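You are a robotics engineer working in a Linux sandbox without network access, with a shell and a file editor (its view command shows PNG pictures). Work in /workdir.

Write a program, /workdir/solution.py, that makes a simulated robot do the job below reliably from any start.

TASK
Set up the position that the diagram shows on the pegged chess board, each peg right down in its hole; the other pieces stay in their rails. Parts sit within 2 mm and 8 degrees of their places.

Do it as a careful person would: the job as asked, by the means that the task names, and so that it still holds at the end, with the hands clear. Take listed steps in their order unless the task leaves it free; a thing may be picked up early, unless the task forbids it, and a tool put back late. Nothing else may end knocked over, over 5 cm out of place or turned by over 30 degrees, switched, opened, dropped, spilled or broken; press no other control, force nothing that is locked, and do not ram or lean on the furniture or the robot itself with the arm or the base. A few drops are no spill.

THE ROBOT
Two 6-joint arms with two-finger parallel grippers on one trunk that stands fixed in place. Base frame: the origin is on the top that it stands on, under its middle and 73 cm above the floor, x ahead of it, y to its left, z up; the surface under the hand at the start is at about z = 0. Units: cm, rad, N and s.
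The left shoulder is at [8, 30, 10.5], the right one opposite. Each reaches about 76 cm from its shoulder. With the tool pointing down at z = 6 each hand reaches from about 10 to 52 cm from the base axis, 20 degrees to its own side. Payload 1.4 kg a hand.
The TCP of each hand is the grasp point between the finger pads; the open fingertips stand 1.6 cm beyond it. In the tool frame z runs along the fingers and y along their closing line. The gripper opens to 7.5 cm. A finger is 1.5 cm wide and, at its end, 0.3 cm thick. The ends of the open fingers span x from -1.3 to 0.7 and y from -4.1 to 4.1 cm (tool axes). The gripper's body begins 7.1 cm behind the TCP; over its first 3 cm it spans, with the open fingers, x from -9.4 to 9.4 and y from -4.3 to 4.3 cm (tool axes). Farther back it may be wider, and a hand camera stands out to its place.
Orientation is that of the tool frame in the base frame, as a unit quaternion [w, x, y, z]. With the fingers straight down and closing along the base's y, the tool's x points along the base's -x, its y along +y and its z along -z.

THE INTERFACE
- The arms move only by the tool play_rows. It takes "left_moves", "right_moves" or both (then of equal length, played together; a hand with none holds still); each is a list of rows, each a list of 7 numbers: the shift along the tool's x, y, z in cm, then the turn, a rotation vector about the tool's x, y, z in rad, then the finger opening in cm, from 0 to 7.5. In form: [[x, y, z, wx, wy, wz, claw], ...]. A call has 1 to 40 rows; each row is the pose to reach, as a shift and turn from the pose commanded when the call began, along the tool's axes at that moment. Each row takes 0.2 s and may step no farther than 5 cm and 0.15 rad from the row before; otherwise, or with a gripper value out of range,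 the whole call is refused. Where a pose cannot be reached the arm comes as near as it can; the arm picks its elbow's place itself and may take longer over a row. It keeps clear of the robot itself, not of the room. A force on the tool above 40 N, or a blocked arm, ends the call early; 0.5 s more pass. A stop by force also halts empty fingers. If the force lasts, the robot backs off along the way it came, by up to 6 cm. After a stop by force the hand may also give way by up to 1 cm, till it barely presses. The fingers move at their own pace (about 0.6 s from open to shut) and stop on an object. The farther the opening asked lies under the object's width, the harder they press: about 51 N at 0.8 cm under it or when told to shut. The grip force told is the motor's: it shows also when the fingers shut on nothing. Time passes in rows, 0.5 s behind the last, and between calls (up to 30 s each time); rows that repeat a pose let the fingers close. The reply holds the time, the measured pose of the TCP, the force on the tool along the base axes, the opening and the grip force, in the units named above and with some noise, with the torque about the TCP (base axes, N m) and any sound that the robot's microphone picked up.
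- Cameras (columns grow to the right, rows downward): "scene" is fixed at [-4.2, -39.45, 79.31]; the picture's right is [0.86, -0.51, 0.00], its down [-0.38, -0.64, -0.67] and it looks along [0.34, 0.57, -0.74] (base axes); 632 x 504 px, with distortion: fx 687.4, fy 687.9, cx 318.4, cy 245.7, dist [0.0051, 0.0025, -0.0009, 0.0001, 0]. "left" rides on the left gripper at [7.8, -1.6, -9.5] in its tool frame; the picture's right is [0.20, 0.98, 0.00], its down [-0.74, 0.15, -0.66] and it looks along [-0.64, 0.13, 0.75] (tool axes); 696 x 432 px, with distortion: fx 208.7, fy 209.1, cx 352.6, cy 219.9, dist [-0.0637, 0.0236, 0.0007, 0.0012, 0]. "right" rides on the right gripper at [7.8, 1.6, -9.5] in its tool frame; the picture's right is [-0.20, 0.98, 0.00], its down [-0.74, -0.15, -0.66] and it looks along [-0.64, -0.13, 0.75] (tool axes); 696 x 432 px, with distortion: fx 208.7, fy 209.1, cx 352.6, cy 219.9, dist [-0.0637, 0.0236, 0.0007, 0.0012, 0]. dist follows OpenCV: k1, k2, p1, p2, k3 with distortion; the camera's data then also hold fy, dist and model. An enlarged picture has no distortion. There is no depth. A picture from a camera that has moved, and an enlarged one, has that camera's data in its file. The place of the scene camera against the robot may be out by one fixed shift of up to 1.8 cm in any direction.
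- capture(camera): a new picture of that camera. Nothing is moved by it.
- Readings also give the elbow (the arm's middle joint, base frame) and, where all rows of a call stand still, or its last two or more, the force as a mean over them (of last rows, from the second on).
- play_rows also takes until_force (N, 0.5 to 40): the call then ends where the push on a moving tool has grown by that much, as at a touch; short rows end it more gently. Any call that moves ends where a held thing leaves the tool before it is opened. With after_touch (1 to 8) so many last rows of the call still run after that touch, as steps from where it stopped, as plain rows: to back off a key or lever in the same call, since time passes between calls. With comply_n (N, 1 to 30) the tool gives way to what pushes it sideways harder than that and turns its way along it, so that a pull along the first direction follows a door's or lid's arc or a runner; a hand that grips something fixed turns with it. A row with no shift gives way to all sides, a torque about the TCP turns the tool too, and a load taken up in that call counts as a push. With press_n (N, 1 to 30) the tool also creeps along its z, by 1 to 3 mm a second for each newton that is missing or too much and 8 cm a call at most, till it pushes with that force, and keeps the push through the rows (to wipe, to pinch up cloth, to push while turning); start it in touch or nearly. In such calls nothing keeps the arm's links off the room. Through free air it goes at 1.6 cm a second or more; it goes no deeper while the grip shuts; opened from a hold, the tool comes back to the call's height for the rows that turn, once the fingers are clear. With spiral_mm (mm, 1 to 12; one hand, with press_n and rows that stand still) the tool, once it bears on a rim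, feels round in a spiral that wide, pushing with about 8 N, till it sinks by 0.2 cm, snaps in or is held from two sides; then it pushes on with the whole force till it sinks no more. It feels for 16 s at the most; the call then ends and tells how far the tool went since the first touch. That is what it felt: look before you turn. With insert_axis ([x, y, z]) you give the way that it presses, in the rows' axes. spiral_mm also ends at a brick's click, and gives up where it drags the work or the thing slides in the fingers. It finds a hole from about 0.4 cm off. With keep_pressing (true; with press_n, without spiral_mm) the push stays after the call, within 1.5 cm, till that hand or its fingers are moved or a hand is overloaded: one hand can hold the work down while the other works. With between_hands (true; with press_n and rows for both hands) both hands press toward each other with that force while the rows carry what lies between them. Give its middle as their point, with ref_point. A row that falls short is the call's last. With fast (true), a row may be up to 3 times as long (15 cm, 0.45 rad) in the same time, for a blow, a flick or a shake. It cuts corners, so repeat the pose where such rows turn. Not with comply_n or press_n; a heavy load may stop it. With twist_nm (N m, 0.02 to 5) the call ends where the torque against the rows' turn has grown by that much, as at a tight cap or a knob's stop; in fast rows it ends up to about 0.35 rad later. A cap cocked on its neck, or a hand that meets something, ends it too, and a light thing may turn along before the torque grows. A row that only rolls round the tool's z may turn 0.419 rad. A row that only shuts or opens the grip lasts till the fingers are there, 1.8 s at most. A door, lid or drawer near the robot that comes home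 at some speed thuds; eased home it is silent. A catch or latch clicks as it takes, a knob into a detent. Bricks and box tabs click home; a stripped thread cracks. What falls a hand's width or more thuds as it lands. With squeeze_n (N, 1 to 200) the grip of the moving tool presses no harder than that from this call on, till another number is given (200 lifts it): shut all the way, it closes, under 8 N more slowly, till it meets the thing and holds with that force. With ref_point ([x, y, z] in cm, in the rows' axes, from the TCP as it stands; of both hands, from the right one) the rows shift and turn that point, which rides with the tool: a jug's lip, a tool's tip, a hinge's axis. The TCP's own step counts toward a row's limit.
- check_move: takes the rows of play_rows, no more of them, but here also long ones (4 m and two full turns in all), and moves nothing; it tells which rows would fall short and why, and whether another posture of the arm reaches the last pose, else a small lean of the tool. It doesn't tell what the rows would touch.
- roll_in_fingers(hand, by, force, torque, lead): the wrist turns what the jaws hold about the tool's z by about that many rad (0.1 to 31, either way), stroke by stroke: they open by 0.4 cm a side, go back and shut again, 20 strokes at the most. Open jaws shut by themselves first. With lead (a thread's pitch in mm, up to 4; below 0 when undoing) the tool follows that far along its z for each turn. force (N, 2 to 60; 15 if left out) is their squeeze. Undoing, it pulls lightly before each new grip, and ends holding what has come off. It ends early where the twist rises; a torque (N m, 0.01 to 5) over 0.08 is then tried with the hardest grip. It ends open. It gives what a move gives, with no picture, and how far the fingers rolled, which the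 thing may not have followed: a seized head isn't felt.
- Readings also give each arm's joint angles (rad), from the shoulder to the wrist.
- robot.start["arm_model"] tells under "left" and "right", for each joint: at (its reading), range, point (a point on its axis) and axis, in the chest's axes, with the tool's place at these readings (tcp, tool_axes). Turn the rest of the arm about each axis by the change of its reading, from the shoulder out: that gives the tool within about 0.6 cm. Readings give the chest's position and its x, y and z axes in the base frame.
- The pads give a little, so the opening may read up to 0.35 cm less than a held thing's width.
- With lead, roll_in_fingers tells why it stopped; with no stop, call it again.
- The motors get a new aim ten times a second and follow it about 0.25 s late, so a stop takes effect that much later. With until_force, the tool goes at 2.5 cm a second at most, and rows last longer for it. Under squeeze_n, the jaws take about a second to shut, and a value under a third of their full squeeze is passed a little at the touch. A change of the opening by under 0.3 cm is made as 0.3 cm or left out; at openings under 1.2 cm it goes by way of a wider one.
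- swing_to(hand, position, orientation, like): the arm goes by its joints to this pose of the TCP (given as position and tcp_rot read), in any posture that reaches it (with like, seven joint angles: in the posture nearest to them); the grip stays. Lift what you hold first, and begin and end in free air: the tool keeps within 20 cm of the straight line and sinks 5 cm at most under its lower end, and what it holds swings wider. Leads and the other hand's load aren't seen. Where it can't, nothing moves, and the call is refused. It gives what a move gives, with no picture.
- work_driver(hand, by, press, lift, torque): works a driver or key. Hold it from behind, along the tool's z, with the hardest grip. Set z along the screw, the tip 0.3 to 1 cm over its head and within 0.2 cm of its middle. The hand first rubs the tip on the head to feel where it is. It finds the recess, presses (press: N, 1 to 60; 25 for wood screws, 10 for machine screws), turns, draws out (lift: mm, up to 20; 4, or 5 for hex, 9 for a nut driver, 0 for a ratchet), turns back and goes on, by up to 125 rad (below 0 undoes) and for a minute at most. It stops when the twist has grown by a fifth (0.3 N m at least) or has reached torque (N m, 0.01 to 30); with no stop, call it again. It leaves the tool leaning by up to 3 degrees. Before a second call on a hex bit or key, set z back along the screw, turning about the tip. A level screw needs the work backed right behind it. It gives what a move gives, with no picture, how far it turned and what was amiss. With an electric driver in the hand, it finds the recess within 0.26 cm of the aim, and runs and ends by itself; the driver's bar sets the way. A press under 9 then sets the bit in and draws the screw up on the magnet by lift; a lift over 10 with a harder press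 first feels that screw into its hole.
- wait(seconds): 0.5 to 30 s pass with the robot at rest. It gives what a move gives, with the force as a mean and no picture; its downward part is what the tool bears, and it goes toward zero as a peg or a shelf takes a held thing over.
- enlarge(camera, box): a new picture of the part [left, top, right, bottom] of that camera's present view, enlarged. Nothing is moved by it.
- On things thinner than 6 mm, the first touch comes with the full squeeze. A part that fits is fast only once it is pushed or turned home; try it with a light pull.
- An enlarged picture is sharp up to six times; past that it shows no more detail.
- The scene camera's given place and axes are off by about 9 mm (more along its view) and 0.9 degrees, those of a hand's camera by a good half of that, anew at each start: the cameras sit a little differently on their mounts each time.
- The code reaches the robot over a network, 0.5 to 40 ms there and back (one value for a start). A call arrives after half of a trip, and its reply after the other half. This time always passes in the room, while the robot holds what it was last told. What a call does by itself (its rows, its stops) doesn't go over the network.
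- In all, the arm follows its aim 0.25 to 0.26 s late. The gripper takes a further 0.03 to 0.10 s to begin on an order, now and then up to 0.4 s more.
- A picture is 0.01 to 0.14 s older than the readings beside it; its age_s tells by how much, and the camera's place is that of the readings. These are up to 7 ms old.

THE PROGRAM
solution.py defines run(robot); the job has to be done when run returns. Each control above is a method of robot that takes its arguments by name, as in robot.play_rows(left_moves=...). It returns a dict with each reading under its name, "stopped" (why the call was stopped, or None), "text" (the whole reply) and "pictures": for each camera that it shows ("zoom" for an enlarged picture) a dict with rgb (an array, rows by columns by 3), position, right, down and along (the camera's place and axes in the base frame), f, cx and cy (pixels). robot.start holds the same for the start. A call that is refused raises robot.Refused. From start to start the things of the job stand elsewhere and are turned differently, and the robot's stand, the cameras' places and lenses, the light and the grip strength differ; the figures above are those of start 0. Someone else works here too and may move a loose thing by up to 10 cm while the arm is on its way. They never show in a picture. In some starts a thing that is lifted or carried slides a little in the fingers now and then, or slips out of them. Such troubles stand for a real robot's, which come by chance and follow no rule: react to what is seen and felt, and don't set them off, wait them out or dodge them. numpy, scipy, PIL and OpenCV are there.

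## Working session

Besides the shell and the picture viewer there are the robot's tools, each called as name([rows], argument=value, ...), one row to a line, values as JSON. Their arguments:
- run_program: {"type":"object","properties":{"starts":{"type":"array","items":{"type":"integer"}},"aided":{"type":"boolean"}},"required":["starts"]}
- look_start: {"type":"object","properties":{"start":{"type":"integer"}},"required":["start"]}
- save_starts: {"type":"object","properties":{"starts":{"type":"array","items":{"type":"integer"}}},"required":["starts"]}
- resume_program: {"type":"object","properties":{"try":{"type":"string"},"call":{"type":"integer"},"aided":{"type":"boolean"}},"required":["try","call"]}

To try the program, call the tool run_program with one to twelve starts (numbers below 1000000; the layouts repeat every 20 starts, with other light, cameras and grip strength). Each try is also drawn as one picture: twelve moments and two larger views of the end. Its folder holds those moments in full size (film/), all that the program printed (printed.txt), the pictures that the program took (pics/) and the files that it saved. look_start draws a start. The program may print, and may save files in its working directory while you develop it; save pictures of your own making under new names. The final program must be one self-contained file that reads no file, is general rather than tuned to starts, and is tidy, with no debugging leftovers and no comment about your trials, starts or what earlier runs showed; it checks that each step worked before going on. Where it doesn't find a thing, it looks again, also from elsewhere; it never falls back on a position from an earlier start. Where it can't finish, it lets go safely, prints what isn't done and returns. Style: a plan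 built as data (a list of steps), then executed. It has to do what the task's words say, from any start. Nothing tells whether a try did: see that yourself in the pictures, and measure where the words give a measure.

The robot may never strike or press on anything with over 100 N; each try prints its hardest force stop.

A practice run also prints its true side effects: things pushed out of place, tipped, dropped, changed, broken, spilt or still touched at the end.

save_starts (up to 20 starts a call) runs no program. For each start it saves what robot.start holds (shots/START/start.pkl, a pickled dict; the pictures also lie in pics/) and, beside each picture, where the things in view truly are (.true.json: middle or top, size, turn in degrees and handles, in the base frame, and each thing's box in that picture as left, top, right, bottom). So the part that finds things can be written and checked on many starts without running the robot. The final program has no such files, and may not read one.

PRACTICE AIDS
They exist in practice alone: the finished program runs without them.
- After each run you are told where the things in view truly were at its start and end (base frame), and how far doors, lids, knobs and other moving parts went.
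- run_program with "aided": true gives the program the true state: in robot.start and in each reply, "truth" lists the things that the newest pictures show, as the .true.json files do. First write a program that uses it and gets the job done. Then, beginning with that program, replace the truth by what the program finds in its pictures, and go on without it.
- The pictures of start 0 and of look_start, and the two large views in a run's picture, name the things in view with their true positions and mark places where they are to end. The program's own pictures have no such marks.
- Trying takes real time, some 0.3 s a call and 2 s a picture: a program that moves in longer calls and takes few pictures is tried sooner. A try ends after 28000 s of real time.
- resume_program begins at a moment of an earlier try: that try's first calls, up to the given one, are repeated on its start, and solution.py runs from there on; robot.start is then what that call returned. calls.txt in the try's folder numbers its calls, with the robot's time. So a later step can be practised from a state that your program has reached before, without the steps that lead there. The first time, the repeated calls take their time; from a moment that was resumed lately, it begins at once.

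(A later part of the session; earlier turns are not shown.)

View /workdir/tmp/m.png

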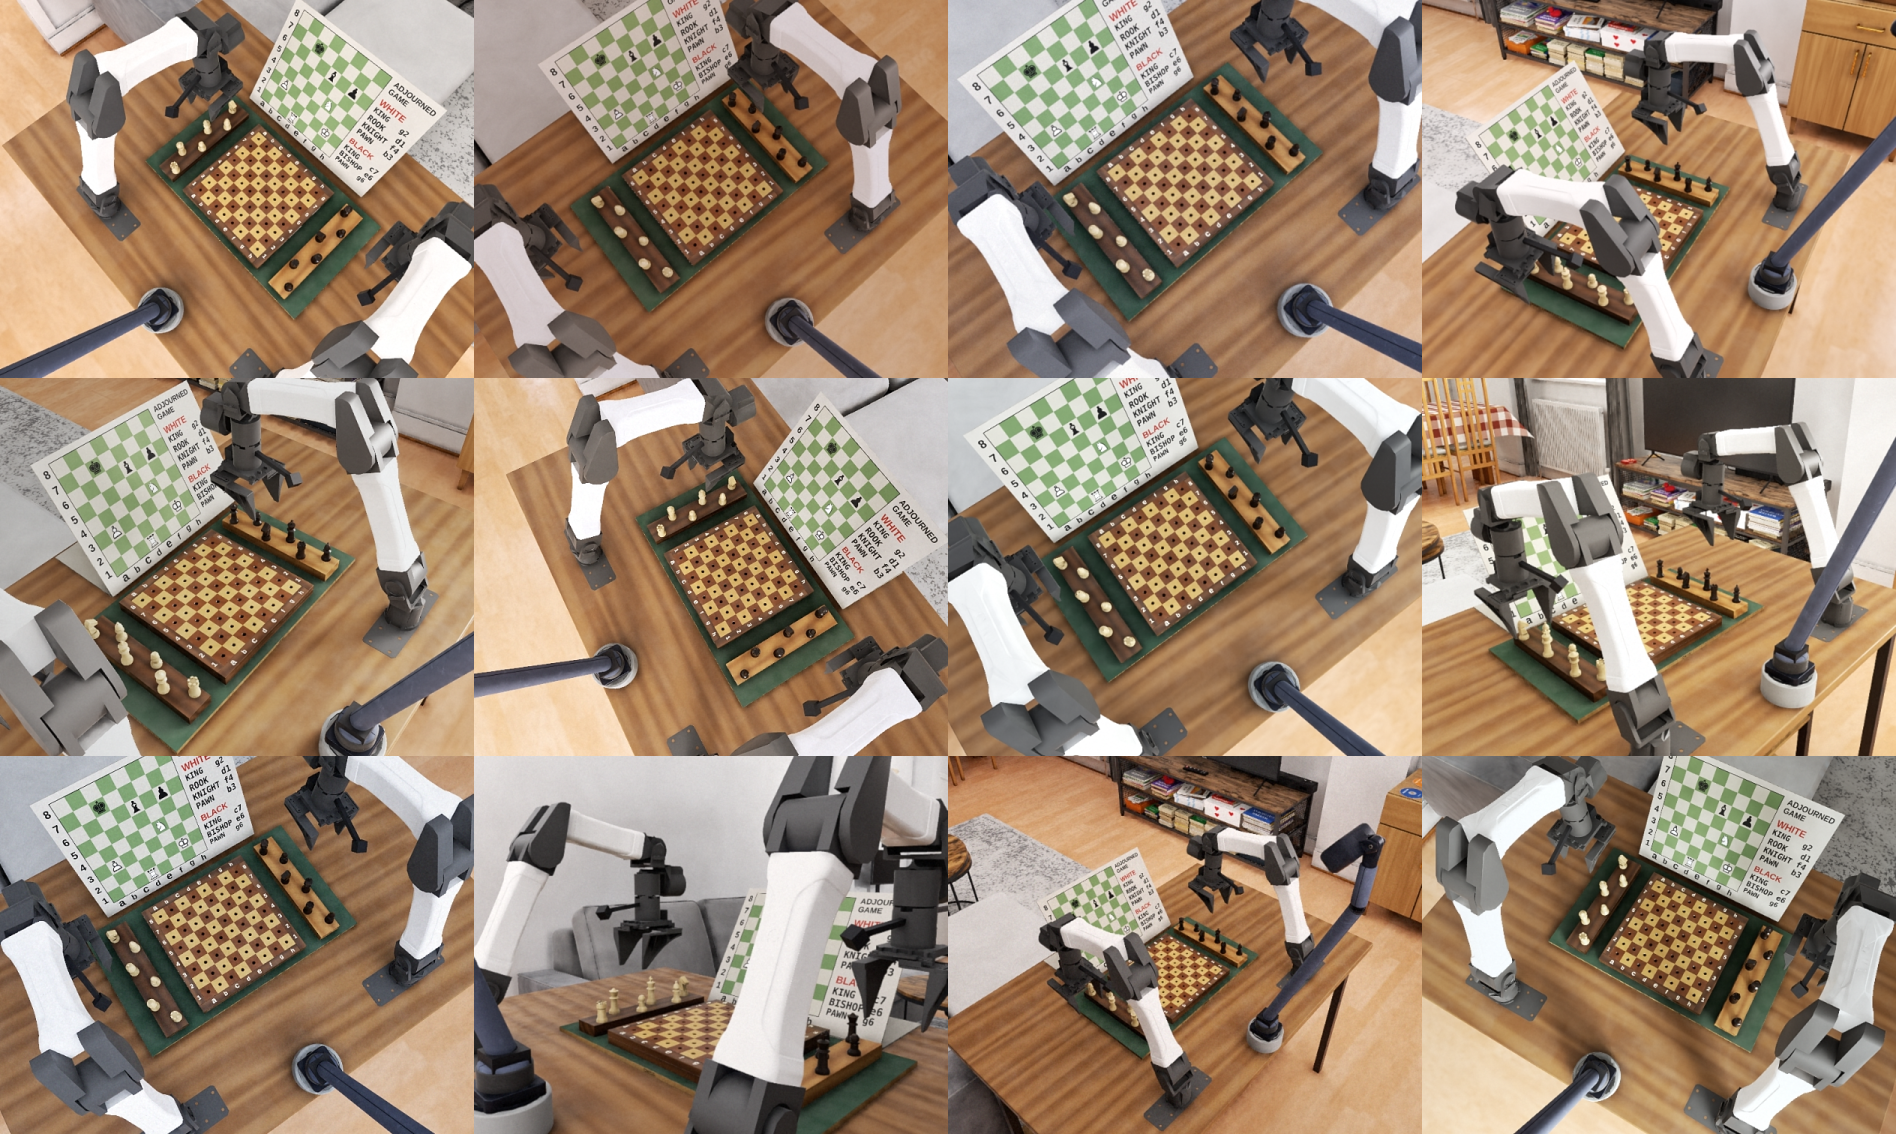

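run_program(starts=[17], aided=true)

```text
start 17: the program ran to its end; ended at 10 s after 22 calls; force stops 0; side effects: none; picture: runs/002_start17/film.png
truly, at the start (base frame, cm): pegged chess board middle [36.7, 0.0, 2.1], turned -90.0 degrees; pegged white rook middle [25.2, 19.1, 4.5], turned -90.0 degrees; pegged white pawn middle [34.4, 19.1, 4.2], turned -90.0 degrees; pegged white king middle [39.0, 21.9, 5.6], turned -90.0 degrees; pegged white knight middle [48.2, 21.8, 4.8], turned -90.0 degrees; pegged black king middle [34.4, -21.9, 5.6], turned 90.0 degrees; pegged black pawn middle [43.6, -21.9, 4.2], turned 90.0 degrees; pegged black knight middle [39.0, -19.0, 4.8], turned 90.0 degrees; pegged white bishop middle [43.6, 19.1, 4.9], turned -90.0 degrees; peg rail middle [36.7, 20.5, 2.0], turned -90.0 degrees; peg rail middle [36.7, -20.5, 2.0], turned -90.0 degrees; pegged white queen middle [29.8, 21.9, 5.1], turned -90.0 degrees; pegged black queen middle [48.2, -19.1, 5.1], turned 90.0 degrees; pegged black rook middle [29.8, -19.1, 4.5], turned 90.0 degrees; chess project board middle [37.2, 0.0, 0.5], turned -90.0 degrees; chess diagram middle [64.5, 0.0, 13.3], turned -90.0 degrees
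truly, at the end (base frame, cm): pegged chess board middle [36.7, 0.0, 2.1], turned -90.0 degrees; pegged white rook middle [25.2, 19.1, 4.5], turned -90.0 degrees; pegged white pawn middle [34.4, 19.1, 4.2], turned -90.0 degrees; pegged white king middle [39.0, 21.9, 5.6], turned -90.0 degrees; pegged white knight middle [48.2, 21.8, 4.8], turned -90.0 degrees; pegged black bishop middle [25.2, -21.9, 4.9], turned 90.0 degrees; pegged black king middle [34.4, -21.9, 5.6], turned 90.0 degrees; pegged black pawn middle [43.6, -21.9, 4.2], turned 90.0 degrees; pegged white queen middle [29.8, 21.9, 5.1], turned -90.0 degrees; peg rail middle [36.7, 20.5, 2.0], turned -90.0 degrees; pegged white bishop middle [43.6, 19.1, 4.9], turned -90.0 degrees; pegged black rook middle [29.8, -19.1, 4.5], turned 90.0 degrees; pegged black knight middle [39.0, -19.0, 4.8], turned 90.0 degrees; peg rail middle [36.7, -20.5, 2.0], turned -90.0 degrees; pegged black queen middle [48.2, -19.1, 5.1], turned 90.0 degrees; chess project board middle [37.2, 0.0, 0.5], turned -90.0 degrees
 (434, 696, 3)}
2.82 times; it has an f, cx and cy of its own
ENL [0, 0, 696, 432] {'position': array([27.45, 18.8 , 26.9 ]), 'right': array([-0.1217,  0.9922, -0.028 ]), 'down': array([0.6938, 0.1052, 0.7125]), 'along': array([ 0.7099,  0.0673, -0.7012]), 'f': 201.3, 'cx': 352.6, 'cy': 221.5, 'age_s': 0.032, 'rgb': (434, 696, 3)}
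ENL [100, 100, 400, 400] {'position': array([27.44, 18.8 , 26.89]), 'right': array([-0.1223,  0.9921, -0.0277]), 'down': array([0.6934, 0.1053, 0.7129]), 'along': array([ 0.7101,  0.068 , -0.7008]), 'f': 290.5, 'cx': 498.0, 'cy': 173.5, 'age_s': 0.028, 'rgb': (434, 696, 3)}
GO left [40, 3, 24] -> [39.41, 3.73, 24.89] None [] 5.8 [-4.4, 4.8, -5.2]
ENL [232, 140, 472, 290] {'position': array([27.54,  4.17, 28.15]), 'right': array([ 0.0106,  0.9941, -0.1086]), 'down': array([0.2548, 0.1024, 0.9616]), 'along': array([ 0.967 , -0.0378, -0.2522]), 'f': 589.1, 'cx': 350.5, 'cy': 231.7, 'age_s': 0.047, 'rgb': (434, 696, 3)}
GO left [36, 29, 18] -> [36.86, 28.45, 18.51] None [] 8.2 [-1.5, -0.8, -0.1]
GO left [36, 27, 12] -> [35.58, 27.36, 12.07] None [] 9.5 [-0.5, 0.6, 1.8]
ENL [100, 80, 260, 240] {'position': array([34.21, 38.47, 17.28]), 'right': array([ 0.9819,  0.1623, -0.0978]), 'down': array([ 0.1556, -0.3961,  0.9049]), 'along': array([ 0.1082, -0.9037, -0.4143]), 'f': 542.0, 'cx': 813.5, 'cy': 380.4, 'age_s': 0.023, 'rgb': (434, 696, 3)}
ENL [230, 80, 390, 240] {'position': array([34.25, 38.45, 17.29]), 'right': array([ 0.9824,  0.1598, -0.0969]), 'down': array([ 0.1538, -0.3965,  0.905 ]), 'along': array([ 0.1062, -0.904 , -0.4141]), 'f': 546.1, 'cx': 465.2, 'cy': 380.6, 'age_s': 0.043, 'rgb': (434, 696, 3)}
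ENL [360, 80, 520, 240] {'position': array([34.28, 38.45, 17.28]), 'right': array([ 0.9828,  0.1578, -0.096 ]), 'down': array([ 0.1522, -0.3967,  0.9052]), 'along': array([ 0.1048, -0.9043, -0.4139]), 'f': 544.9, 'cx': 110.8, 'cy': 380.5, 'age_s': 0.029, 'rgb': (434, 696, 3)}
ENL [490, 80, 650, 240] {'position': array([34.32, 38.46, 17.26]), 'right': array([ 0.9833,  0.1556, -0.0948]), 'down': array([ 0.1501, -0.3969,  0.9055]), 'along': array([ 0.1032, -0.9046, -0.4136]), 'f': 545.3, 'cx': -233.2, 'cy': 380.1, 'age_s': 0.026, 'rgb': (434, 696, 3)}
ENL [100, 150, 400, 400] {'position': array([-20.36, -51.93,  30.49]), 'right': array([ 0.7002, -0.714 ,  0.    ]), 'down': array([-0.1097, -0.1076, -0.9881]), 'along': array([ 0.7055,  0.6919, -0.1537]), 'f': 1249.1, 'cx': 453.9, 'cy': 192.9, 'age_s': 0.099, 'rgb': (504, 632, 3)}
```

```bash
cd /workdir/runs/002_start17; ls . pics film; head -c 5000 printed.txt; cat calls.txt
```

```text
.:
calls.txt
film
film.png
log.pkl
pics
printed.txt
solution.py

film:
00_0s.png
01_0s.png
02_6s.png
03_6s.png
04_6s.png
05_6s.png
06_10s.png
07_10s.png
08_10s.png
09_10s.png
10_10s.png
11_10s.png

pics:
000_left.json
000_left.png
000_right.json
000_right.png
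000_scene.json
000_scene.png
006_left.json
006_left.png
007_zoom.json
007_zoom.png
008_zoom.json
008_zoom.png
009_zoom.json
009_zoom.png
012_left.json
012_left.png
013_zoom.json
013_zoom.png
015_left.json
015_left.png
017_left.json
017_left.png
018_zoom.json
018_zoom.png
019_zoom.json
019_zoom.png
020_zoom.json
020_zoom.png
021_zoom.json
021_zoom.png
022_scene.json
022_scene.png
023_zoom.json
023_zoom.png
CHECK {'stopped': None, 'text': 'left hand would fall short: row 3, 4 (row 3: joint 4 at its end (1 is at the shoulder); short by 1.7 cm and 0.0 rad; no clear posture reaches the last pose from here; it does with the tool turned by [0.192, -0.192, 0.0] rad about the base axes)', 'left hand would fall short': 'row 3, 4 (row 3: joint 4 at its end (1 is at the shoulder); short by 1.7 cm and 0.0 rad; no clear posture reaches the last pose from here; it does with the tool turned by [0.192, -0.192, 0.0] rad about the base axes)', 'truth': [{'name': 'pegged chess board', 'centre': [36.7, 0.0, 2.1], 'size': [27.6, 27.6, 2.4], 'yaw': -90.0, 'tilt': 0, 'foot_top_z': [0.9, 3.3]}, {'name': 'pegged white rook', 'centre': [25.2, 19.1, 4.5], 'size': [2.1, 2.1, 4.6], 'yaw': -90.0, 'tilt': 0, 'foot_top_z': [2.2, 6.8]}, {'name': 'pegged white pawn', 'centre': [34.4, 19.1, 4.2], 'size': [2.1, 2.1, 4.0], 'yaw': -90.0, 'tilt': 0, 'foot_top_z': [2.2, 6.2]}, {'name': 'pegged white king', 'centre': [39.0, 21.9, 5.6], 'size': [2.1, 2.1, 6.7], 'yaw': -90.0, 'tilt': 0, 'foot_top_z': [2.2, 8.9]}, {'name': 'pegged white knight', 'centre': [48.2, 21.8, 4.8], 'size': [2.3, 2.1, 5.2], 'yaw': -90.0, 'tilt': 0, 'foot_top_z': [2.2, 7.4]}, {'name': 'pegged black king', 'centre': [34.4, -21.9, 5.6], 'size': [2.1, 2.1, 6.7], 'yaw': 90.0, 'tilt': 0, 'foot_top_z': [2.2, 8.9]}, {'name': 'pegged black pawn', 'centre':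 [43.6, -21.9, 4.2], 'size': [2.1, 2.1, 4.0], 'yaw': 90.0, 'tilt': 0, 'foot_top_z': [2.2, 6.2]}, {'name': 'pegged black knight', 'centre': [39.0, -19.0, 4.8], 'size': [2.3, 2.1, 5.2], 'yaw': 90.0, 'tilt': 0, 'foot_top_z': [2.2, 7.4]}, {'name': 'pegged white bishop', 'centre': [43.6, 19.1, 4.9], 'size': [2.1, 2.1, 5.4], 'yaw': -90.0, 'tilt': 0, 'foot_top_z': [2.2, 7.6]}, {'name': 'peg rail', 'centre': [36.7, 20.5, 2.0], 'size': [5.4, 28.0, 2.2], 'yaw': -90.0, 'tilt': 0, 'foot_top_z': [0.9, 3.1]}, {'name': 'peg rail', 'centre': [36.7, -20.5, 2.0], 'size': [5.4, 28.0, 2.2], 'yaw': -90.0, 'tilt': 0, 'foot_top_z': [0.9, 3.1]}, {'name': 'pegged white queen', 'centre': [29.8, 21.9, 5.1], 'size': [2.1, 2.1, 5.8], 'yaw': -90.0, 'tilt': 0, 'foot_top_z': [2.2, 8.0]}, {'name': 'pegged black queen', 'centre': [48.2, -19.1, 5.1], 'size': [2.1, 2.1, 5.8], 'yaw': 90.0, 'tilt': 0, 'foot_top_z': [2.2, 8.0]}, {'name': 'pegged black rook', 'centre': [29.8, -19.1, 4.5], 'size': [2.1, 2.1, 4.6], 'yaw': 90.0, 'tilt': 0, 'foot_top_z': [2.2, 6.8]}, {'name': 'chess project board', 'centre': [37.2, 0.0, 0.5], 'size': [56.0, 32.0, 0.9], 'yaw': -90.0, 'tilt': 0, 'foot_top_z': [0.0, 0.9]}, {'name': 'chess diagram', 'centre': [64.5, 0.0, 13.3], 'size': [42.0, 19.3, 26.5], 'yaw': -90.0, 'tilt': 0, 'foot_top_z': [0.0, 26.5]}], 'pictures': {}}
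GO left [36, 29, 20] -> [37.85, 29.14, 15.26] None [] 1.2 [-0.5, -0.4, -2.9]
time_s: 1.2
left_position: [37.85, 29.14, 15.26]
left_tcp_rot: [-0.01, 0.0, 1.0, -0.006]
left_force: [-0.5, -0.4, -2.9]
left_moment: [-0.07, -0.05, -0.04]
left_grip_width: 7.5
left_gripper_force: 0.1
left_joint angles: [0.017, 0.38, 0.0, 1.264, 1.515, 1.559, 0.017]
left_elbow: [17.79, 29.8, 34.99]
left hand out of reach, approached as far as the arm can: row 3 (row 3: joint 4 at its end (1 is at the shoulder); short by 1.7 cm and 0.0 rad)
right_position: [39.81, -29.25, 12.1]
right_tcp_rot: [-0.009, 0.003, 1.0, 0.007]
right_force: [-0.3, 0.3, -0.1]
right_moment: [0.0, -0.02, -0.02]
right_grip_width: 7.5
right_gripper_force: 0.1
right_joint angles: [0.012, 0.452, 0.0, 1.29, 1.421, 1.557, 0.017]
right_elbow: [19.49, -29.79, 34.31]
left joints allow a turn about the tool's z of: [2.094, -2.094]
chest position: [-0.0, -0.01, 10.51]
chest axes: [[1.0, 0.0, 0.0], [0.0, 1.0, 0.0], [0.0, 0.0, 1.0]]
CHECK {'stopped': None, 'text': 'right hand would fall short: row 4, 5 (row 4: joint 4 at its end (1 is at the shoulder); short by 1.6 cm and 0.0 rad; no clear posture reaches the last pose from here; it does with the tool turned by [0.192, -0.192, 0.0] rad about the base axes)', 'right hand would fall short': 'row 4, 5 (row 4: joint 4 at its end (1 is at the shoulder); short by 1.6 cm and 0.0 rad; no clear posture reaches the last pose from here; it does with the tool turned by [0.192, -0.192, 0.0] rad about the base axes)', 'truth': [{'name': 'pegged chess board', 'centre': [36.7, 0.0, 2.1], 'size': [27.6, 27.6, 2.4], 'yaw': -90.0, 'tilt': 0, 'foot_top_z': [0.9, 3.3]}, {'name': 'pegged white rook', 'centre': [25.2, 19.1, 4.5], 'size': [2.1, 2.1, 4.6], 'yaw': -90.0, 'tilt': 0, 'foot_top_z': [2.2, 6.8]}, {'name':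 'pegged white pawn', 'centre': [34.4, 19.1, 4.2], 'size': [2.1, 2.1, 4.0], 'yaw': -90.0, 'tilt': 0, 'foot_top_z': [2.2, 6.2]}, {'name': 'pegged white king', 'centre': [39.0, 21.9, 5.6], 'size': [2.1, 2.1, 6.7], 'yaw': -90.0, 'tilt': 0, 'foot_top_z': [2.2, 8.9]}, {'name': 'pegged white knight', 'centre': [48.2, 21.8, 4.8], 'size': [2.3, 2.1, 5.2], 'yaw': -90.0, 'tilt': 0, 'foot_top_z': [2.2, 7.4]}, {'name': 'pegged black king', 'centre': [34.4, -21.9, 5.6], 's1 0.1 s check_move
2 1.2 s play_rows
3 1.2 s check_move
4 2.5 s play_rows
5 3.8 s play_rows
6 3.8 s capture
7 3.8 s enlarge
8 3.8 s enlarge
9 3.9 s enlarge
10 5.8 s play_rows
11 5.8 s capture
12 5.8 s enlarge
13 8.2 s play_rows
14 8.2 s capture
15 9.5 s play_rows
16 9.5 s capture
17 9.5 s enlarge
18 9.5 s enlarge
19 9.6 s enlarge
20 9.6 s enlarge
21 9.6 s capture
22 9.6 s enlarge
```

```bash
cd /workdir/runs/002_start17; grep -a "^GO" printed.txt; cat > /workdir/mont.py <<'EOF'
import sys,cv2,numpy as np
out=sys.argv[1]; cols=int(sys.argv[2]); sc=float(sys.argv[3]); fs=sys.argv[4:]
ims=[cv2.imread(f) for f in fs]
H=max(i.shape[0] for i in ims); W=max(i.shape[1] for i in ims)
rows=(len(ims)+cols-1)//cols
M=np.zeros((rows*H,cols*W,3),np.uint8)
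for k,i in enumerate(ims):
    cv2.putText(i,fs[k].split('/')[-1][:-4],(4,14),0,.5,(255,0,255),1)
    M[k//cols*H:k//cols*H+i.shape[0],k%cols*W:k%cols*W+i.shape[1]]=i
cv2.imwrite(out,cv2.resize(M,None,fx=sc,fy=sc,interpolation=cv2.INTER_AREA if sc<1 else cv2.INTER_CUBIC))
EOF
cd pics; python3 /workdir/mont.py /workdir/tmp/m.png 2 1 006_left.png 007_zoom.png 012_left.png 013_zoom.png 017_left.png 019_zoom.png 020_zoom.png 023_zoom.png
```

```text
GO left [36, 29, 20] -> [37.85, 29.14, 15.26] None [] 1.2 [-0.5, -0.4, -2.9]
GO right [30, -32, 20] -> [33.91, -30.77, 17.14] None [] 2.5 [4.2, 0.8, 2.1]
GO left [34, 4, 24] -> [36.13, 19.66, 18.16] None [] 3.8 [1.6, 0.3, -1.6]
GO left [40, 3, 24] -> [39.41, 3.73, 24.89] None [] 5.8 [-4.4, 4.8, -5.2]
GO left [36, 29, 18] -> [36.86, 28.45, 18.51] None [] 8.2 [-1.5, -0.8, -0.1]
GO left [36, 27, 12] -> [35.58, 27.36, 12.07] None [] 9.5 [-0.5, 0.6, 1.8]
```

View /workdir/tmp/m.png

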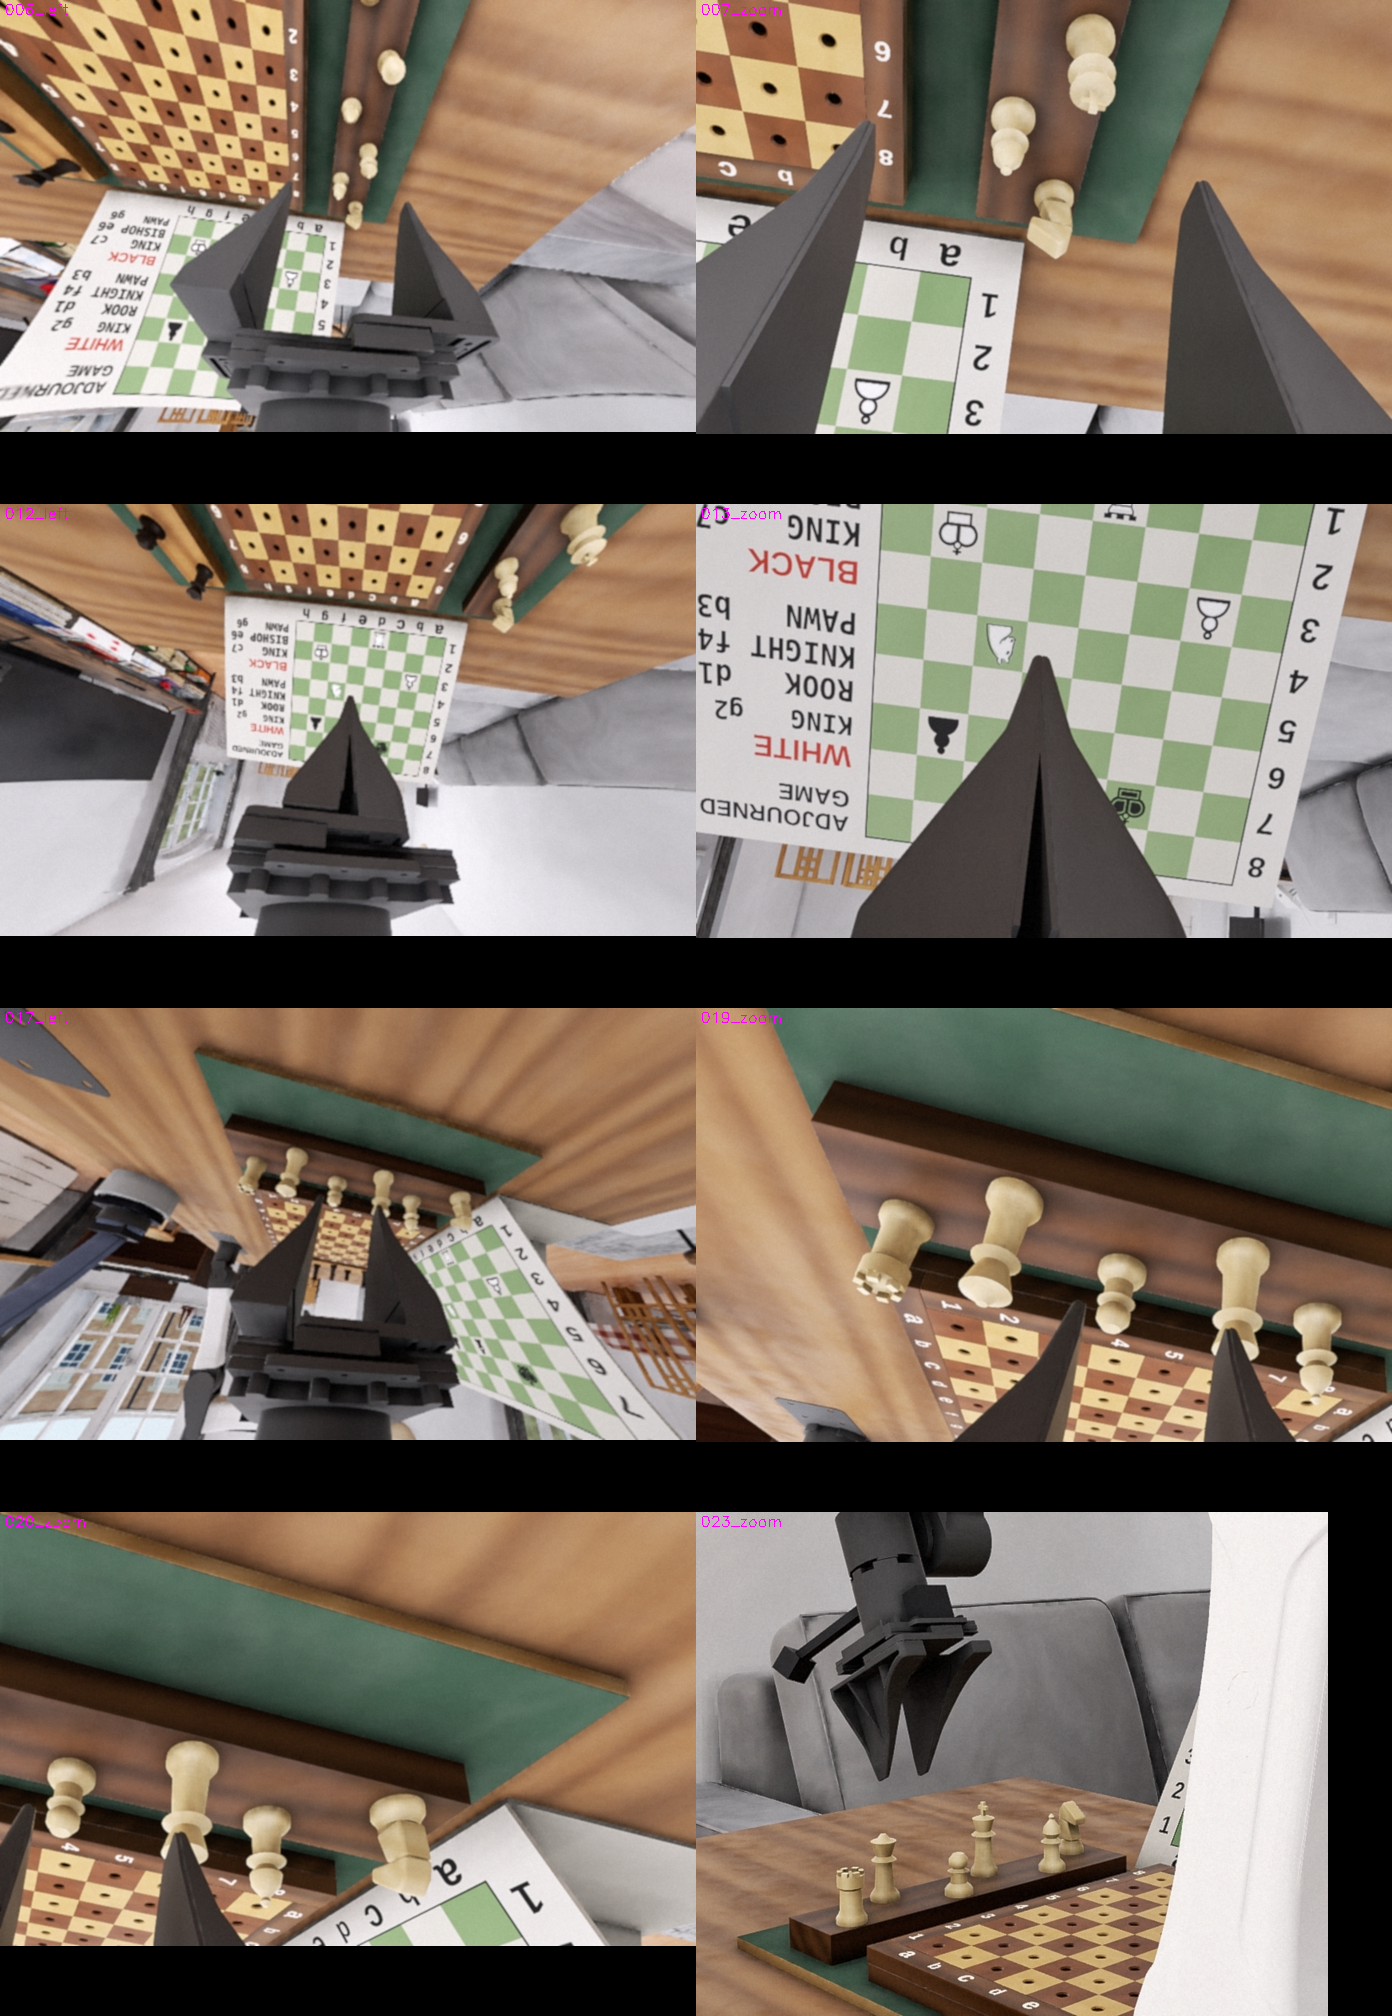

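```bash
mkdir -p /workdir/dev && cd /workdir/dev && cat > base.py <<'EOF'
import cv2
import numpy as np
from scipy.ndimage import map_coordinates, maximum_filter
from scipy.optimize import least_squares
from scipy.spatial.transform import Rotation

PITCH = 3.0
BOARD_TOP = 3.3


def frame(rot=None, pos=(0, 0, 0)):
    out = np.eye(4)
    if rot is not None:
        out[:3, :3] = rot
    out[:3, 3] = pos
    return out


def turn(vec):
    return Rotation.from_rotvec(vec).as_matrix()


def turn_of(rot):
    return Rotation.from_matrix(rot[:3, :3]).as_rotvec()


def apply(pose, points):
    return np.asarray(points, float) @ pose[:3, :3].T + pose[:3, 3]


inv = np.linalg.inv
norm = np.linalg.norm


def tool_rot(heading, lean):
    """Fingers down, leaning forward by `lean` degrees toward `heading` degrees."""
    return (turn([0, 0, np.radians(heading)]) @ turn([0, -np.radians(lean), 0])
            @ np.diag([-1.0, 1.0, -1.0]))


def read_pose(reply, side):
    w, x, y, z = reply[side + "_tcp_rot"]
    return frame(Rotation.from_quat([x, y, z, w]).as_matrix(), reply[side + "_position"])


class Picture:
    def __init__(self, data):
        self.rgb = np.asarray(data["rgb"], np.float32)
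        axes = np.column_stack([data["right"], data["down"], data["along"]])
        self.pose = frame(Rotation.from_matrix(axes).as_matrix(), data["position"])
        self.f = np.array([data["f"], data.get("fy", data["f"])], float)
        self.c = np.array([data["cx"], data["cy"]], float)
        self.dist = np.array(data.get("dist", np.zeros(5)), float)

    def project(self, points):
        """Pixels of points given in the camera's frame."""
        z = np.maximum(points[..., 2], 1e-3)
        x, y = np.clip(points[..., 0] / z, -3, 3), np.clip(points[..., 1] / z, -3, 3)
        k1, k2, p1, p2, k3 = self.dist
        r2 = x * x + y * y
        gain = 1 + r2 * (k1 + r2 * (k2 + r2 * k3))
        u = x * gain + 2 * p1 * x * y + p2 * (r2 + 2 * x * x)
        v = y * gain + p1 * (r2 + 2 * y * y) + 2 * p2 * x * y
        return np.stack([u, v], -1) * self.f + self.c

    def rays(self, pixels):
        k = np.array([[self.f[0], 0, self.c[0]], [0, self.f[1], self.c[1]], [0, 0, 1]])
        crit = (cv2.TERM_CRITERIA_COUNT, 40, 0)
        xy = cv2.undistortPointsIter(np.asarray(pixels, float).reshape(-1, 1, 2), k, self.dist, None, None, crit)[:, 0]
        return np.column_stack([xy, np.ones(len(xy))])

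    def sample(self, points, image=None):
        """Colours at points of the camera's frame (a 2-D array of them); NaN outside the picture."""
        uv = self.project(points).astype(np.float32)
        image = self.rgb if image is None else image
        return cv2.remap(image, uv[..., 0], uv[..., 1], cv2.INTER_LINEAR,
                         borderMode=cv2.BORDER_CONSTANT, borderValue=(np.nan,) * 3)


class Kinematics:
    def __init__(self, start, side):
        model = start["arm_model"][side]
        self.used = [i for i, a in enumerate(model["axis"]) if norm(a) > 0.5]
        self.at = np.array(model["at"])[self.used]
        self.range = np.array(model["range"])[self.used]
        self.points = np.array(model["point"])[self.used]
        self.axes = np.array(model["axis"])[self.used]
        self.axes /= norm(self.axes, axis=1)[:, None]
        self.chest = frame(np.array(start["chest axes"]).T, start["chest position"])
        self.tool = frame(Rotation.from_matrix(np.array(model["tool_axes"]).T).as_matrix(), model["tcp"])
        self.foot = apply(self.chest, self.points[0])

    def forward(self, q):
        pose, jac = self.chest, []
        for point, axis, rot in zip(self.points, self.axes, turn(self.axes * (q - self.at)[:, None])):
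            jac.append((apply(pose, point), pose[:3, :3] @ axis))
            pose = pose @ frame(rot, point - rot @ point)
        pose = pose @ self.tool
        at, along = np.array(jac).transpose(1, 0, 2)
        return pose, np.vstack([np.cross(along, pose[:3, 3] - at).T, along.T])

    def solve(self, goal, q=None):
        """Joint angles for a tool pose, or None."""
        if q is None:
            q = self.at.copy()
            d = goal[:3, 3] - self.foot
            q[0] = np.arctan2(d[1], d[0]) * self.axes[0, 2]
        weight = np.array([1, 1, 1, 20, 20, 20.0])
        for _ in range(40):
            pose, jac = self.forward(q)
            miss = weight * np.r_[goal[:3, 3] - pose[:3, 3], turn_of(goal[:3, :3] @ pose[:3, :3].T)]
            if norm(miss) < 0.01:
                return q
            jac = jac * weight[:, None]
            step = np.linalg.solve(jac.T @ jac + 0.5 * np.eye(6), jac.T @ miss)
            q = np.clip(q + step / max(1, abs(step).max() / 0.4), *self.range.T)
        return None

    def margin(self, q):
        return min((q - self.range[:, 0]).min(), (self.range[:, 1] - q).min())


def plane_grid(xs, ys):
    x, y = np.meshgrid(xs, ys, indexing="ij")
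    return np.stack([x, y, np.zeros_like(x)], -1)


def fit_plane_pose(pic, pose, points, pixels):
    """Pose of a plane in the camera's frame from points on it and their pixels."""
    def moved(p):
        return pose @ frame(turn(p[:3]), p[3:])
    fit = least_squares(lambda p: (pic.project(apply(moved(p), points)) - pixels).ravel(),
                        np.zeros(6), loss="soft_l1", f_scale=0.4, x_scale=[.05] * 3 + [1] * 3)
    return moved(fit.x), norm(fit.fun.reshape(-1, 2), axis=1)


def crossings(flat, radius):
    """Strength and phase of checker crossings in a flattened picture."""
    r = int(np.ceil(radius))
    x, y = np.mgrid[-r:r + 1, -r:r + 1].astype(np.float32)
    d, a = np.hypot(x, y), np.arctan2(y, x)
    w = np.clip(radius + .5 - d, 0, 1) * np.clip(d / (.4 * radius), 0, 1)
    w /= w.sum()
    bad = cv2.dilate(np.isnan(flat).astype(np.uint8), (w > 0).astype(np.uint8)) > 0
    flat = np.nan_to_num(flat)
    def mean(img, k):
        return cv2.filter2D(img, -1, (w * k).astype(np.float32))
    second = mean(flat, np.cos(2 * a)) + 1j * mean(flat, np.sin(2 * a))
    first = np.hypot(mean(flat, np.cos(a)), mean(flat, np.sin(a)))
    level = mean(flat, 1)
    spread = np.sqrt(np.maximum(mean(flat * flat, 1) - level ** 2, 0))
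    floor = spread + .03 * level + 1
    strength = (np.abs(second) - first) / floor * np.pi / 2
    strength[bad] = -1
    return strength, second


def corner_points():
    k = np.arange(-3, 4)
    index = plane_grid(k, k).reshape(-1, 3)
    return index


def refine_checker(pic, grey, pose, pitch, reaches=(.4, .12, .06)):
    """Pull a guess of a checker's pose (camera frame) onto its 49 inner crossings."""
    index = corner_points()
    sign = np.where((index[:, 0] + index[:, 1]) % 2 == 0, -1, 1)
    n = 36
    for reach in reaches:
        xs = np.arange(-4 * n, 4 * n + 1) * pitch / n
        flat = pic.sample(apply(pose, plane_grid(xs, xs)), grey)
        strength, second = crossings(cv2.GaussianBlur(flat, (0, 0), .7), .3 * n)
        r = int(np.ceil(reach * n))
        points, seen = [], []
        for ij, s in zip(index, sign):
            i, j = (ij[:2] + 4).astype(int) * n
            window = np.s_[i - r:i + r + 1, j - r:j + r + 1]
            score = np.where(s * second[window].imag > .7 * abs(second[window]), strength[window], -1)
            a, b = np.unravel_index(score.argmax(), score.shape)
            if score[a, b] < .5:
                continue
            a, b = a + i - r, b + j - r
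            spot = np.array([[[b, a]]], np.float32)
            cv2.cornerSubPix(np.nan_to_num(flat), spot, (6, 6), (-1, -1), (3, 20, .01))
            if norm(spot[0, 0] - (b, a)) < 2:
                points.append(ij * pitch)
                seen.append([*((spot[0, 0, ::-1] / n - 4) * pitch), 0])
        if len(points) < 6:
            return None
        points, pixels = np.array(points), pic.project(apply(pose, seen))
        pose, miss = fit_plane_pose(pic, pose, points, pixels)
        good = miss < max(.5, 3 * np.median(miss))
        if good.sum() < 6:
            return None
        pose, miss = fit_plane_pose(pic, pose, points[good], pixels[good])
    return pose, points[good], pixels[good], miss
EOF
cat > t1.py <<'EOF'
from base import *
import pickle,time
np.set_printoptions(precision=3,suppress=True,linewidth=150)
log=pickle.load(open('../runs/002_start17/log.pkl','rb'))
B=frame(None,[36.7,0,3.3])
for k,c,r in log:
    if k=='go': continue
    for nm,d in r['pictures'].items():
        pic=Picture(d); t=time.time()
        res=refine_checker(pic,pic.rgb[...,1].copy(),inv(pic.pose)@B,3.0)
        if res is None: print(k,c,None); continue
        P,pts,px,miss=res
        cam=B@inv(P)
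        print(k,c,len(pts),'rms %.2f'%np.sqrt((miss**2).mean()),cam[:3,3]-pic.pose[:3,3],np.degrees(turn_of(cam[:3,:3]@pic.pose[:3,:3].T)),'%.2fs'%(time.time()-t), [x for x in r if 'pos' in x])
st=pickle.load(open('../shots/17/start.pkl','rb'))
K=Kinematics(st,'left')
for k,c,r in log:
    if k=='go' and c=='left':
        q=np.array(r['left_joint angles'])[K.used]; T=K.forward(q)[0]; print(T[:3,3]-r['left_position'],K.solve(read_pose(r,'left'))-q)
for lean in (0,10,20,30,40):
    print('lean',lean)
    for z in (5,10,15,20,25,30):
        ok=[d for d in range(5,70) if (q:=K.solve(frame(tool_rot(0,lean),[6+d,30,z]))) is not None and K.margin(q)>.08]
        print('  z',z,(ok[0],ok[-1],len(ok)) if ok else None,end=';')
    print()
EOF
python3 t1.py
```

```text
cap left None
enl left None
enl left None
enl left None
cap left None
enl left None
cap left 25 rms 0.24 [-0.499  3.314  0.7  ] [-0.536  1.919  2.784] 0.16s []
cap left None
enl left None
enl left None
enl left None
enl left None
cap scene 12 rms 0.21 [-3.082 -1.628  0.667] [-0.074 -0.213 -0.441] 0.14s []
enl scene 14 rms 0.19 [-2.913 -1.595  0.466] [ 0.014 -0.286 -0.361] 0.16s []
[-0.009  0.037  0.014] [ 0.001  0.002 -0.002  0.002 -0.001  0.001]
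[ 0.016 -0.053 -0.033] [-0.001 -0.002  0.001 -0.     0.     0.   ]
[-0.046  0.001  0.02 ] [-0.     0.     0.001 -0.002  0.002  0.   ]
[0.015 0.015 0.027] [-0.     0.001 -0.     0.002 -0.002 -0.003]
[-0.009 -0.033  0.005] [-0.001  0.001 -0.001  0.001  0.001 -0.001]
lean 0
  z 5 (5, 44, 40);  z 10 (6, 39, 34);  z 15 (16, 29, 14);  z 20 None;  z 25 None;  z 30 None;
lean 10
  z 5 (5, 49, 45);  z 10 (6, 46, 41);  z 15 (11, 41, 31);  z 20 None;  z 25 None;  z 30 None;
lean 20
  z 5 (5, 54, 50);  z 10 (6, 52, 47);  z 15 (9, 48, 40);  z 20 (15, 43, 29);  z 25 None;  z 30 None;
lean 30
  z 5 (5, 58, 54);  z 10 (5, 56, 52);  z 15 (7, 53, 47);  z 20 (11, 50, 40);  z 25 (17, 44, 28);  z 30 None;
lean 40
  z 5 (10, 63, 54);  z 10 (6, 61, 56);  z 15 (6, 58, 53);  z 20 (8, 55, 48);  z 25 (12, 51, 40);  z 30 (17, 45, 29);
```

```bash
cd /workdir/dev && sed -i 's/% 2 == 0, -1, 1)/% 2 == 0, 1, -1)/' base.py && python3 t1.py | head -14; cat > t2.py <<'EOF'
from base import *
import pickle,time
log=pickle.load(open('../runs/002_start17/log.pkl','rb'))
B=frame(None,[36.7,0,3.3])
r=[r for k,c,r in log if k=='cap'][0]
pic=Picture(r['pictures']['left'])
P=refine_checker(pic,pic.rgb[...,1].copy(),inv(pic.pose)@B,3.0)[0]
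xs=np.arange(15,-15,-.04); ys=np.arange(26,-15,-.04)
fl=np.nan_to_num(pic.sample(apply(P,plane_grid(xs,ys)))).astype(np.uint8)[...,::-1].copy()
def px(x,y): return int(round((26-y)/.04)),int(round((15-x)/.04))
for h in (12,13.8): cv2.rectangle(fl,px(h,h),px(-h,-h),(255,0,255),1)
cv2.imwrite('../tmp/m.png',fl)
EOF
python3 t2.py
```

```text
cap left 39 rms 0.17 [0.025 0.225 0.679] [-0.638  1.162  2.384] 0.17s []
enl left None
enl left 40 rms 0.12 [0.008 0.183 0.688] [-0.572  1.118  2.409] 0.19s []
enl left 23 rms 0.12 [0.004 0.167 0.676] [-0.589  1.102  2.453] 0.14s []
cap left 14 rms 0.11 [-0.593  0.196  0.395] [-0.708  1.215  1.74 ] 0.14s []
enl left None
cap left 29 rms 0.21 [-0.475  0.28   0.706] [-0.509  1.93   2.753] 0.16s []
cap left 20 rms 0.22 [-0.148  0.553  0.586] [0.194 2.2   2.622] 0.22s []
enl left None
enl left 16 rms 0.14 [-0.29   0.565  0.509] [0.221 2.143 2.626] 0.28s []
enl left 13 rms 0.09 [-0.26   0.575  0.546] [0.245 2.065 2.496] 0.26s []
enl left None
cap scene None
enl scene None
```

View /workdir/tmp/m.png

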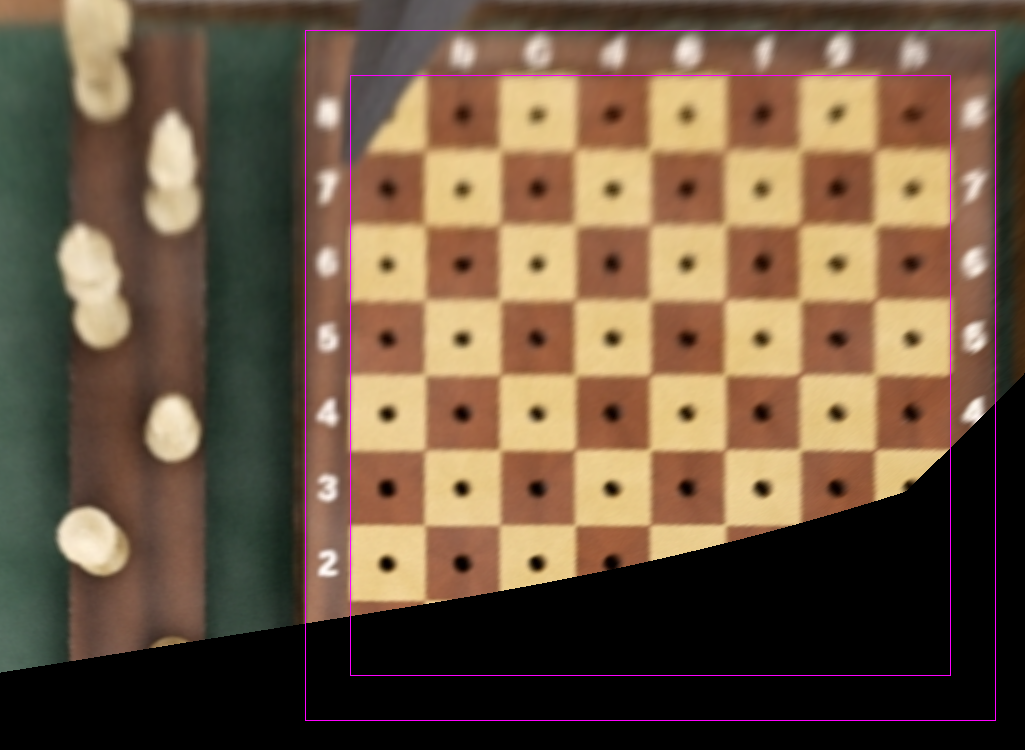

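```bash
cd /workdir/dev && cat > exp.py <<'EOF'

import pickle
np.set_printoptions(precision=2,suppress=True,linewidth=170)
class X:
    def __init__(s,robot):
        s.robot=robot; s.log=[]; s.r=robot.start
        s.cmd={h:read_pose(s.r,h) for h in ('left','right')}
        s.g={h:7.5 for h in s.cmd}
        s.kin={h:Kinematics(robot.start,h) for h in s.cmd}
        s.B=frame(None,np.array([t for t in robot.start['truth'] if t['name']=='pegged chess board'][0]['centre'])+[0,0,1.2])
    def go(s,h,T,g=None,step=3,hold=0,say=True,**k):
        if g is not None: s.g[h]=g
        D=inv(s.cmd[h])@T; d=D[:3,3]; w=turn_of(D)
        n=int(max(1,np.ceil(norm(d)/step),np.ceil(norm(w)/.12)))
        rows=[[float(x) for x in [*(d*(i+1)/n),*(w*(i+1)/n),s.g[h]]] for i in range(n)]
        rows+=[rows[-1]]*hold
        r=s.robot.play_rows(**{h+'_moves':rows},**k); s.r=r
        extra=[l for l in r['text'].split('\n') if not l.startswith(('left_','right_','chest','time_s','truth')) and 'joints allow' not in l]
        s.cmd[h]=T
        M=read_pose(r,h)
        if r['stopped'] or 'out of reach' in r['text']: s.cmd[h]=M
        if say: print('GO %.1f'%r['time_s'],h[0],T[:3,3],'err',M[:3,3]-T[:3,3],np.degrees(turn_of(M[:3,:3]@T[:3,:3].T)),'F',r[h+'_force'],'g',r[h+'_grip_width'],r[h+'_gripper_force'],r['stopped'] or '',extra or '')
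        s.log.append(('go',h,r,T)); return r
    def shift(s,h,d,**k):
        T=s.cmd[h].copy(); T[:3,3]+=d; return s.go(h,T,**k)
    def cap(s,c,tag=''):
        r=s.robot.capture(camera=c); s.log.append(('cap',c,r,tag)); return Picture(r['pictures'][c])
    def enl(s,c,b,tag=''):
        r=s.robot.enlarge(camera=c,box=[int(x) for x in b]); s.log.append(('enl',c,r,tag)); return Picture(r['pictures']['zoom'])
    def scene_at(s,p,half,tag=''):
        pic=Picture(s.robot.start['pictures']['scene']); u,v=pic.project(apply(inv(pic.pose),p))
        return s.enl('scene',[u-half*1.25,v-half,u+half*1.25,v+half],tag)
    def cam(s,h,tag=''):
        pic=s.cap(h,tag); res=refine_checker(pic,pic.rgb[...,1].copy(),inv(pic.pose)@s.B,3.0)
        if res is None: return pic,None
        return pic,s.B@inv(res[0])
    def save(s): pickle.dump(s.log,open('log.pkl','wb'))
EOF
cat > e2.py <<'EOF'
def run(robot):
    x=X(robot)
    x.go('left',frame(tool_rot(0,25),[36,34,20]))
    x.go('right',frame(tool_rot(0,25),[30,-45,20]))
    x.go('right',frame(tool_rot(-60,25),[25,-60,20]))
    x.scene_at([32,0,3],110,'board')
    for p in ([27.5,20.5,6],[36.7,20.5,6],[46,20.5,6]): x.scene_at(p,42,'pieces')
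    x.go('right',frame(tool_rot(-55,0),[18,-36,13]),g=0)
    x.scene_at([18,-36,17],100,'side')
    x.scene_at([18,-36,13.5],42,'side')
    x.go('right',frame(tool_rot(20,0),[18,-36,13]),g=2)
    x.scene_at([18,-36,17],100,'front')
    x.scene_at([18,-36,13.5],42,'front')
    x.go('right',frame(tool_rot(0,20),[30,-40,15]),g=7.5)
    x.go('left',frame(tool_rot(-40,25),[36,3,16]),g=2)
    x.go('left',frame(tool_rot(-40,25),[36,3,8]))
    pic,c0=x.cam('left')
    p0=pic.pose
    off=inv(pic.pose)@read_pose(x.r,'left')
    for ax in range(3):
        for s in [1]*4+[-1]*6+[1]*2:
            d=np.zeros(3); d[ax]=.15*s
            x.shift('left',d)
            pic,c=x.cam('left')
            print('    read',(pic.pose@off-p0@off)[:3,3],'true',(c@off-c0@off)[:3,3],np.degrees(turn_of(c[:3,:3]@pic.pose[:3,:3].T)))
    for k in range(4):
        r=robot.wait(seconds=1); print(r['left_position'],r['left_force'])
    x.save()
EOF
cat base.py exp.py e2.py > ../solution.py
```

```text
(no output)
```

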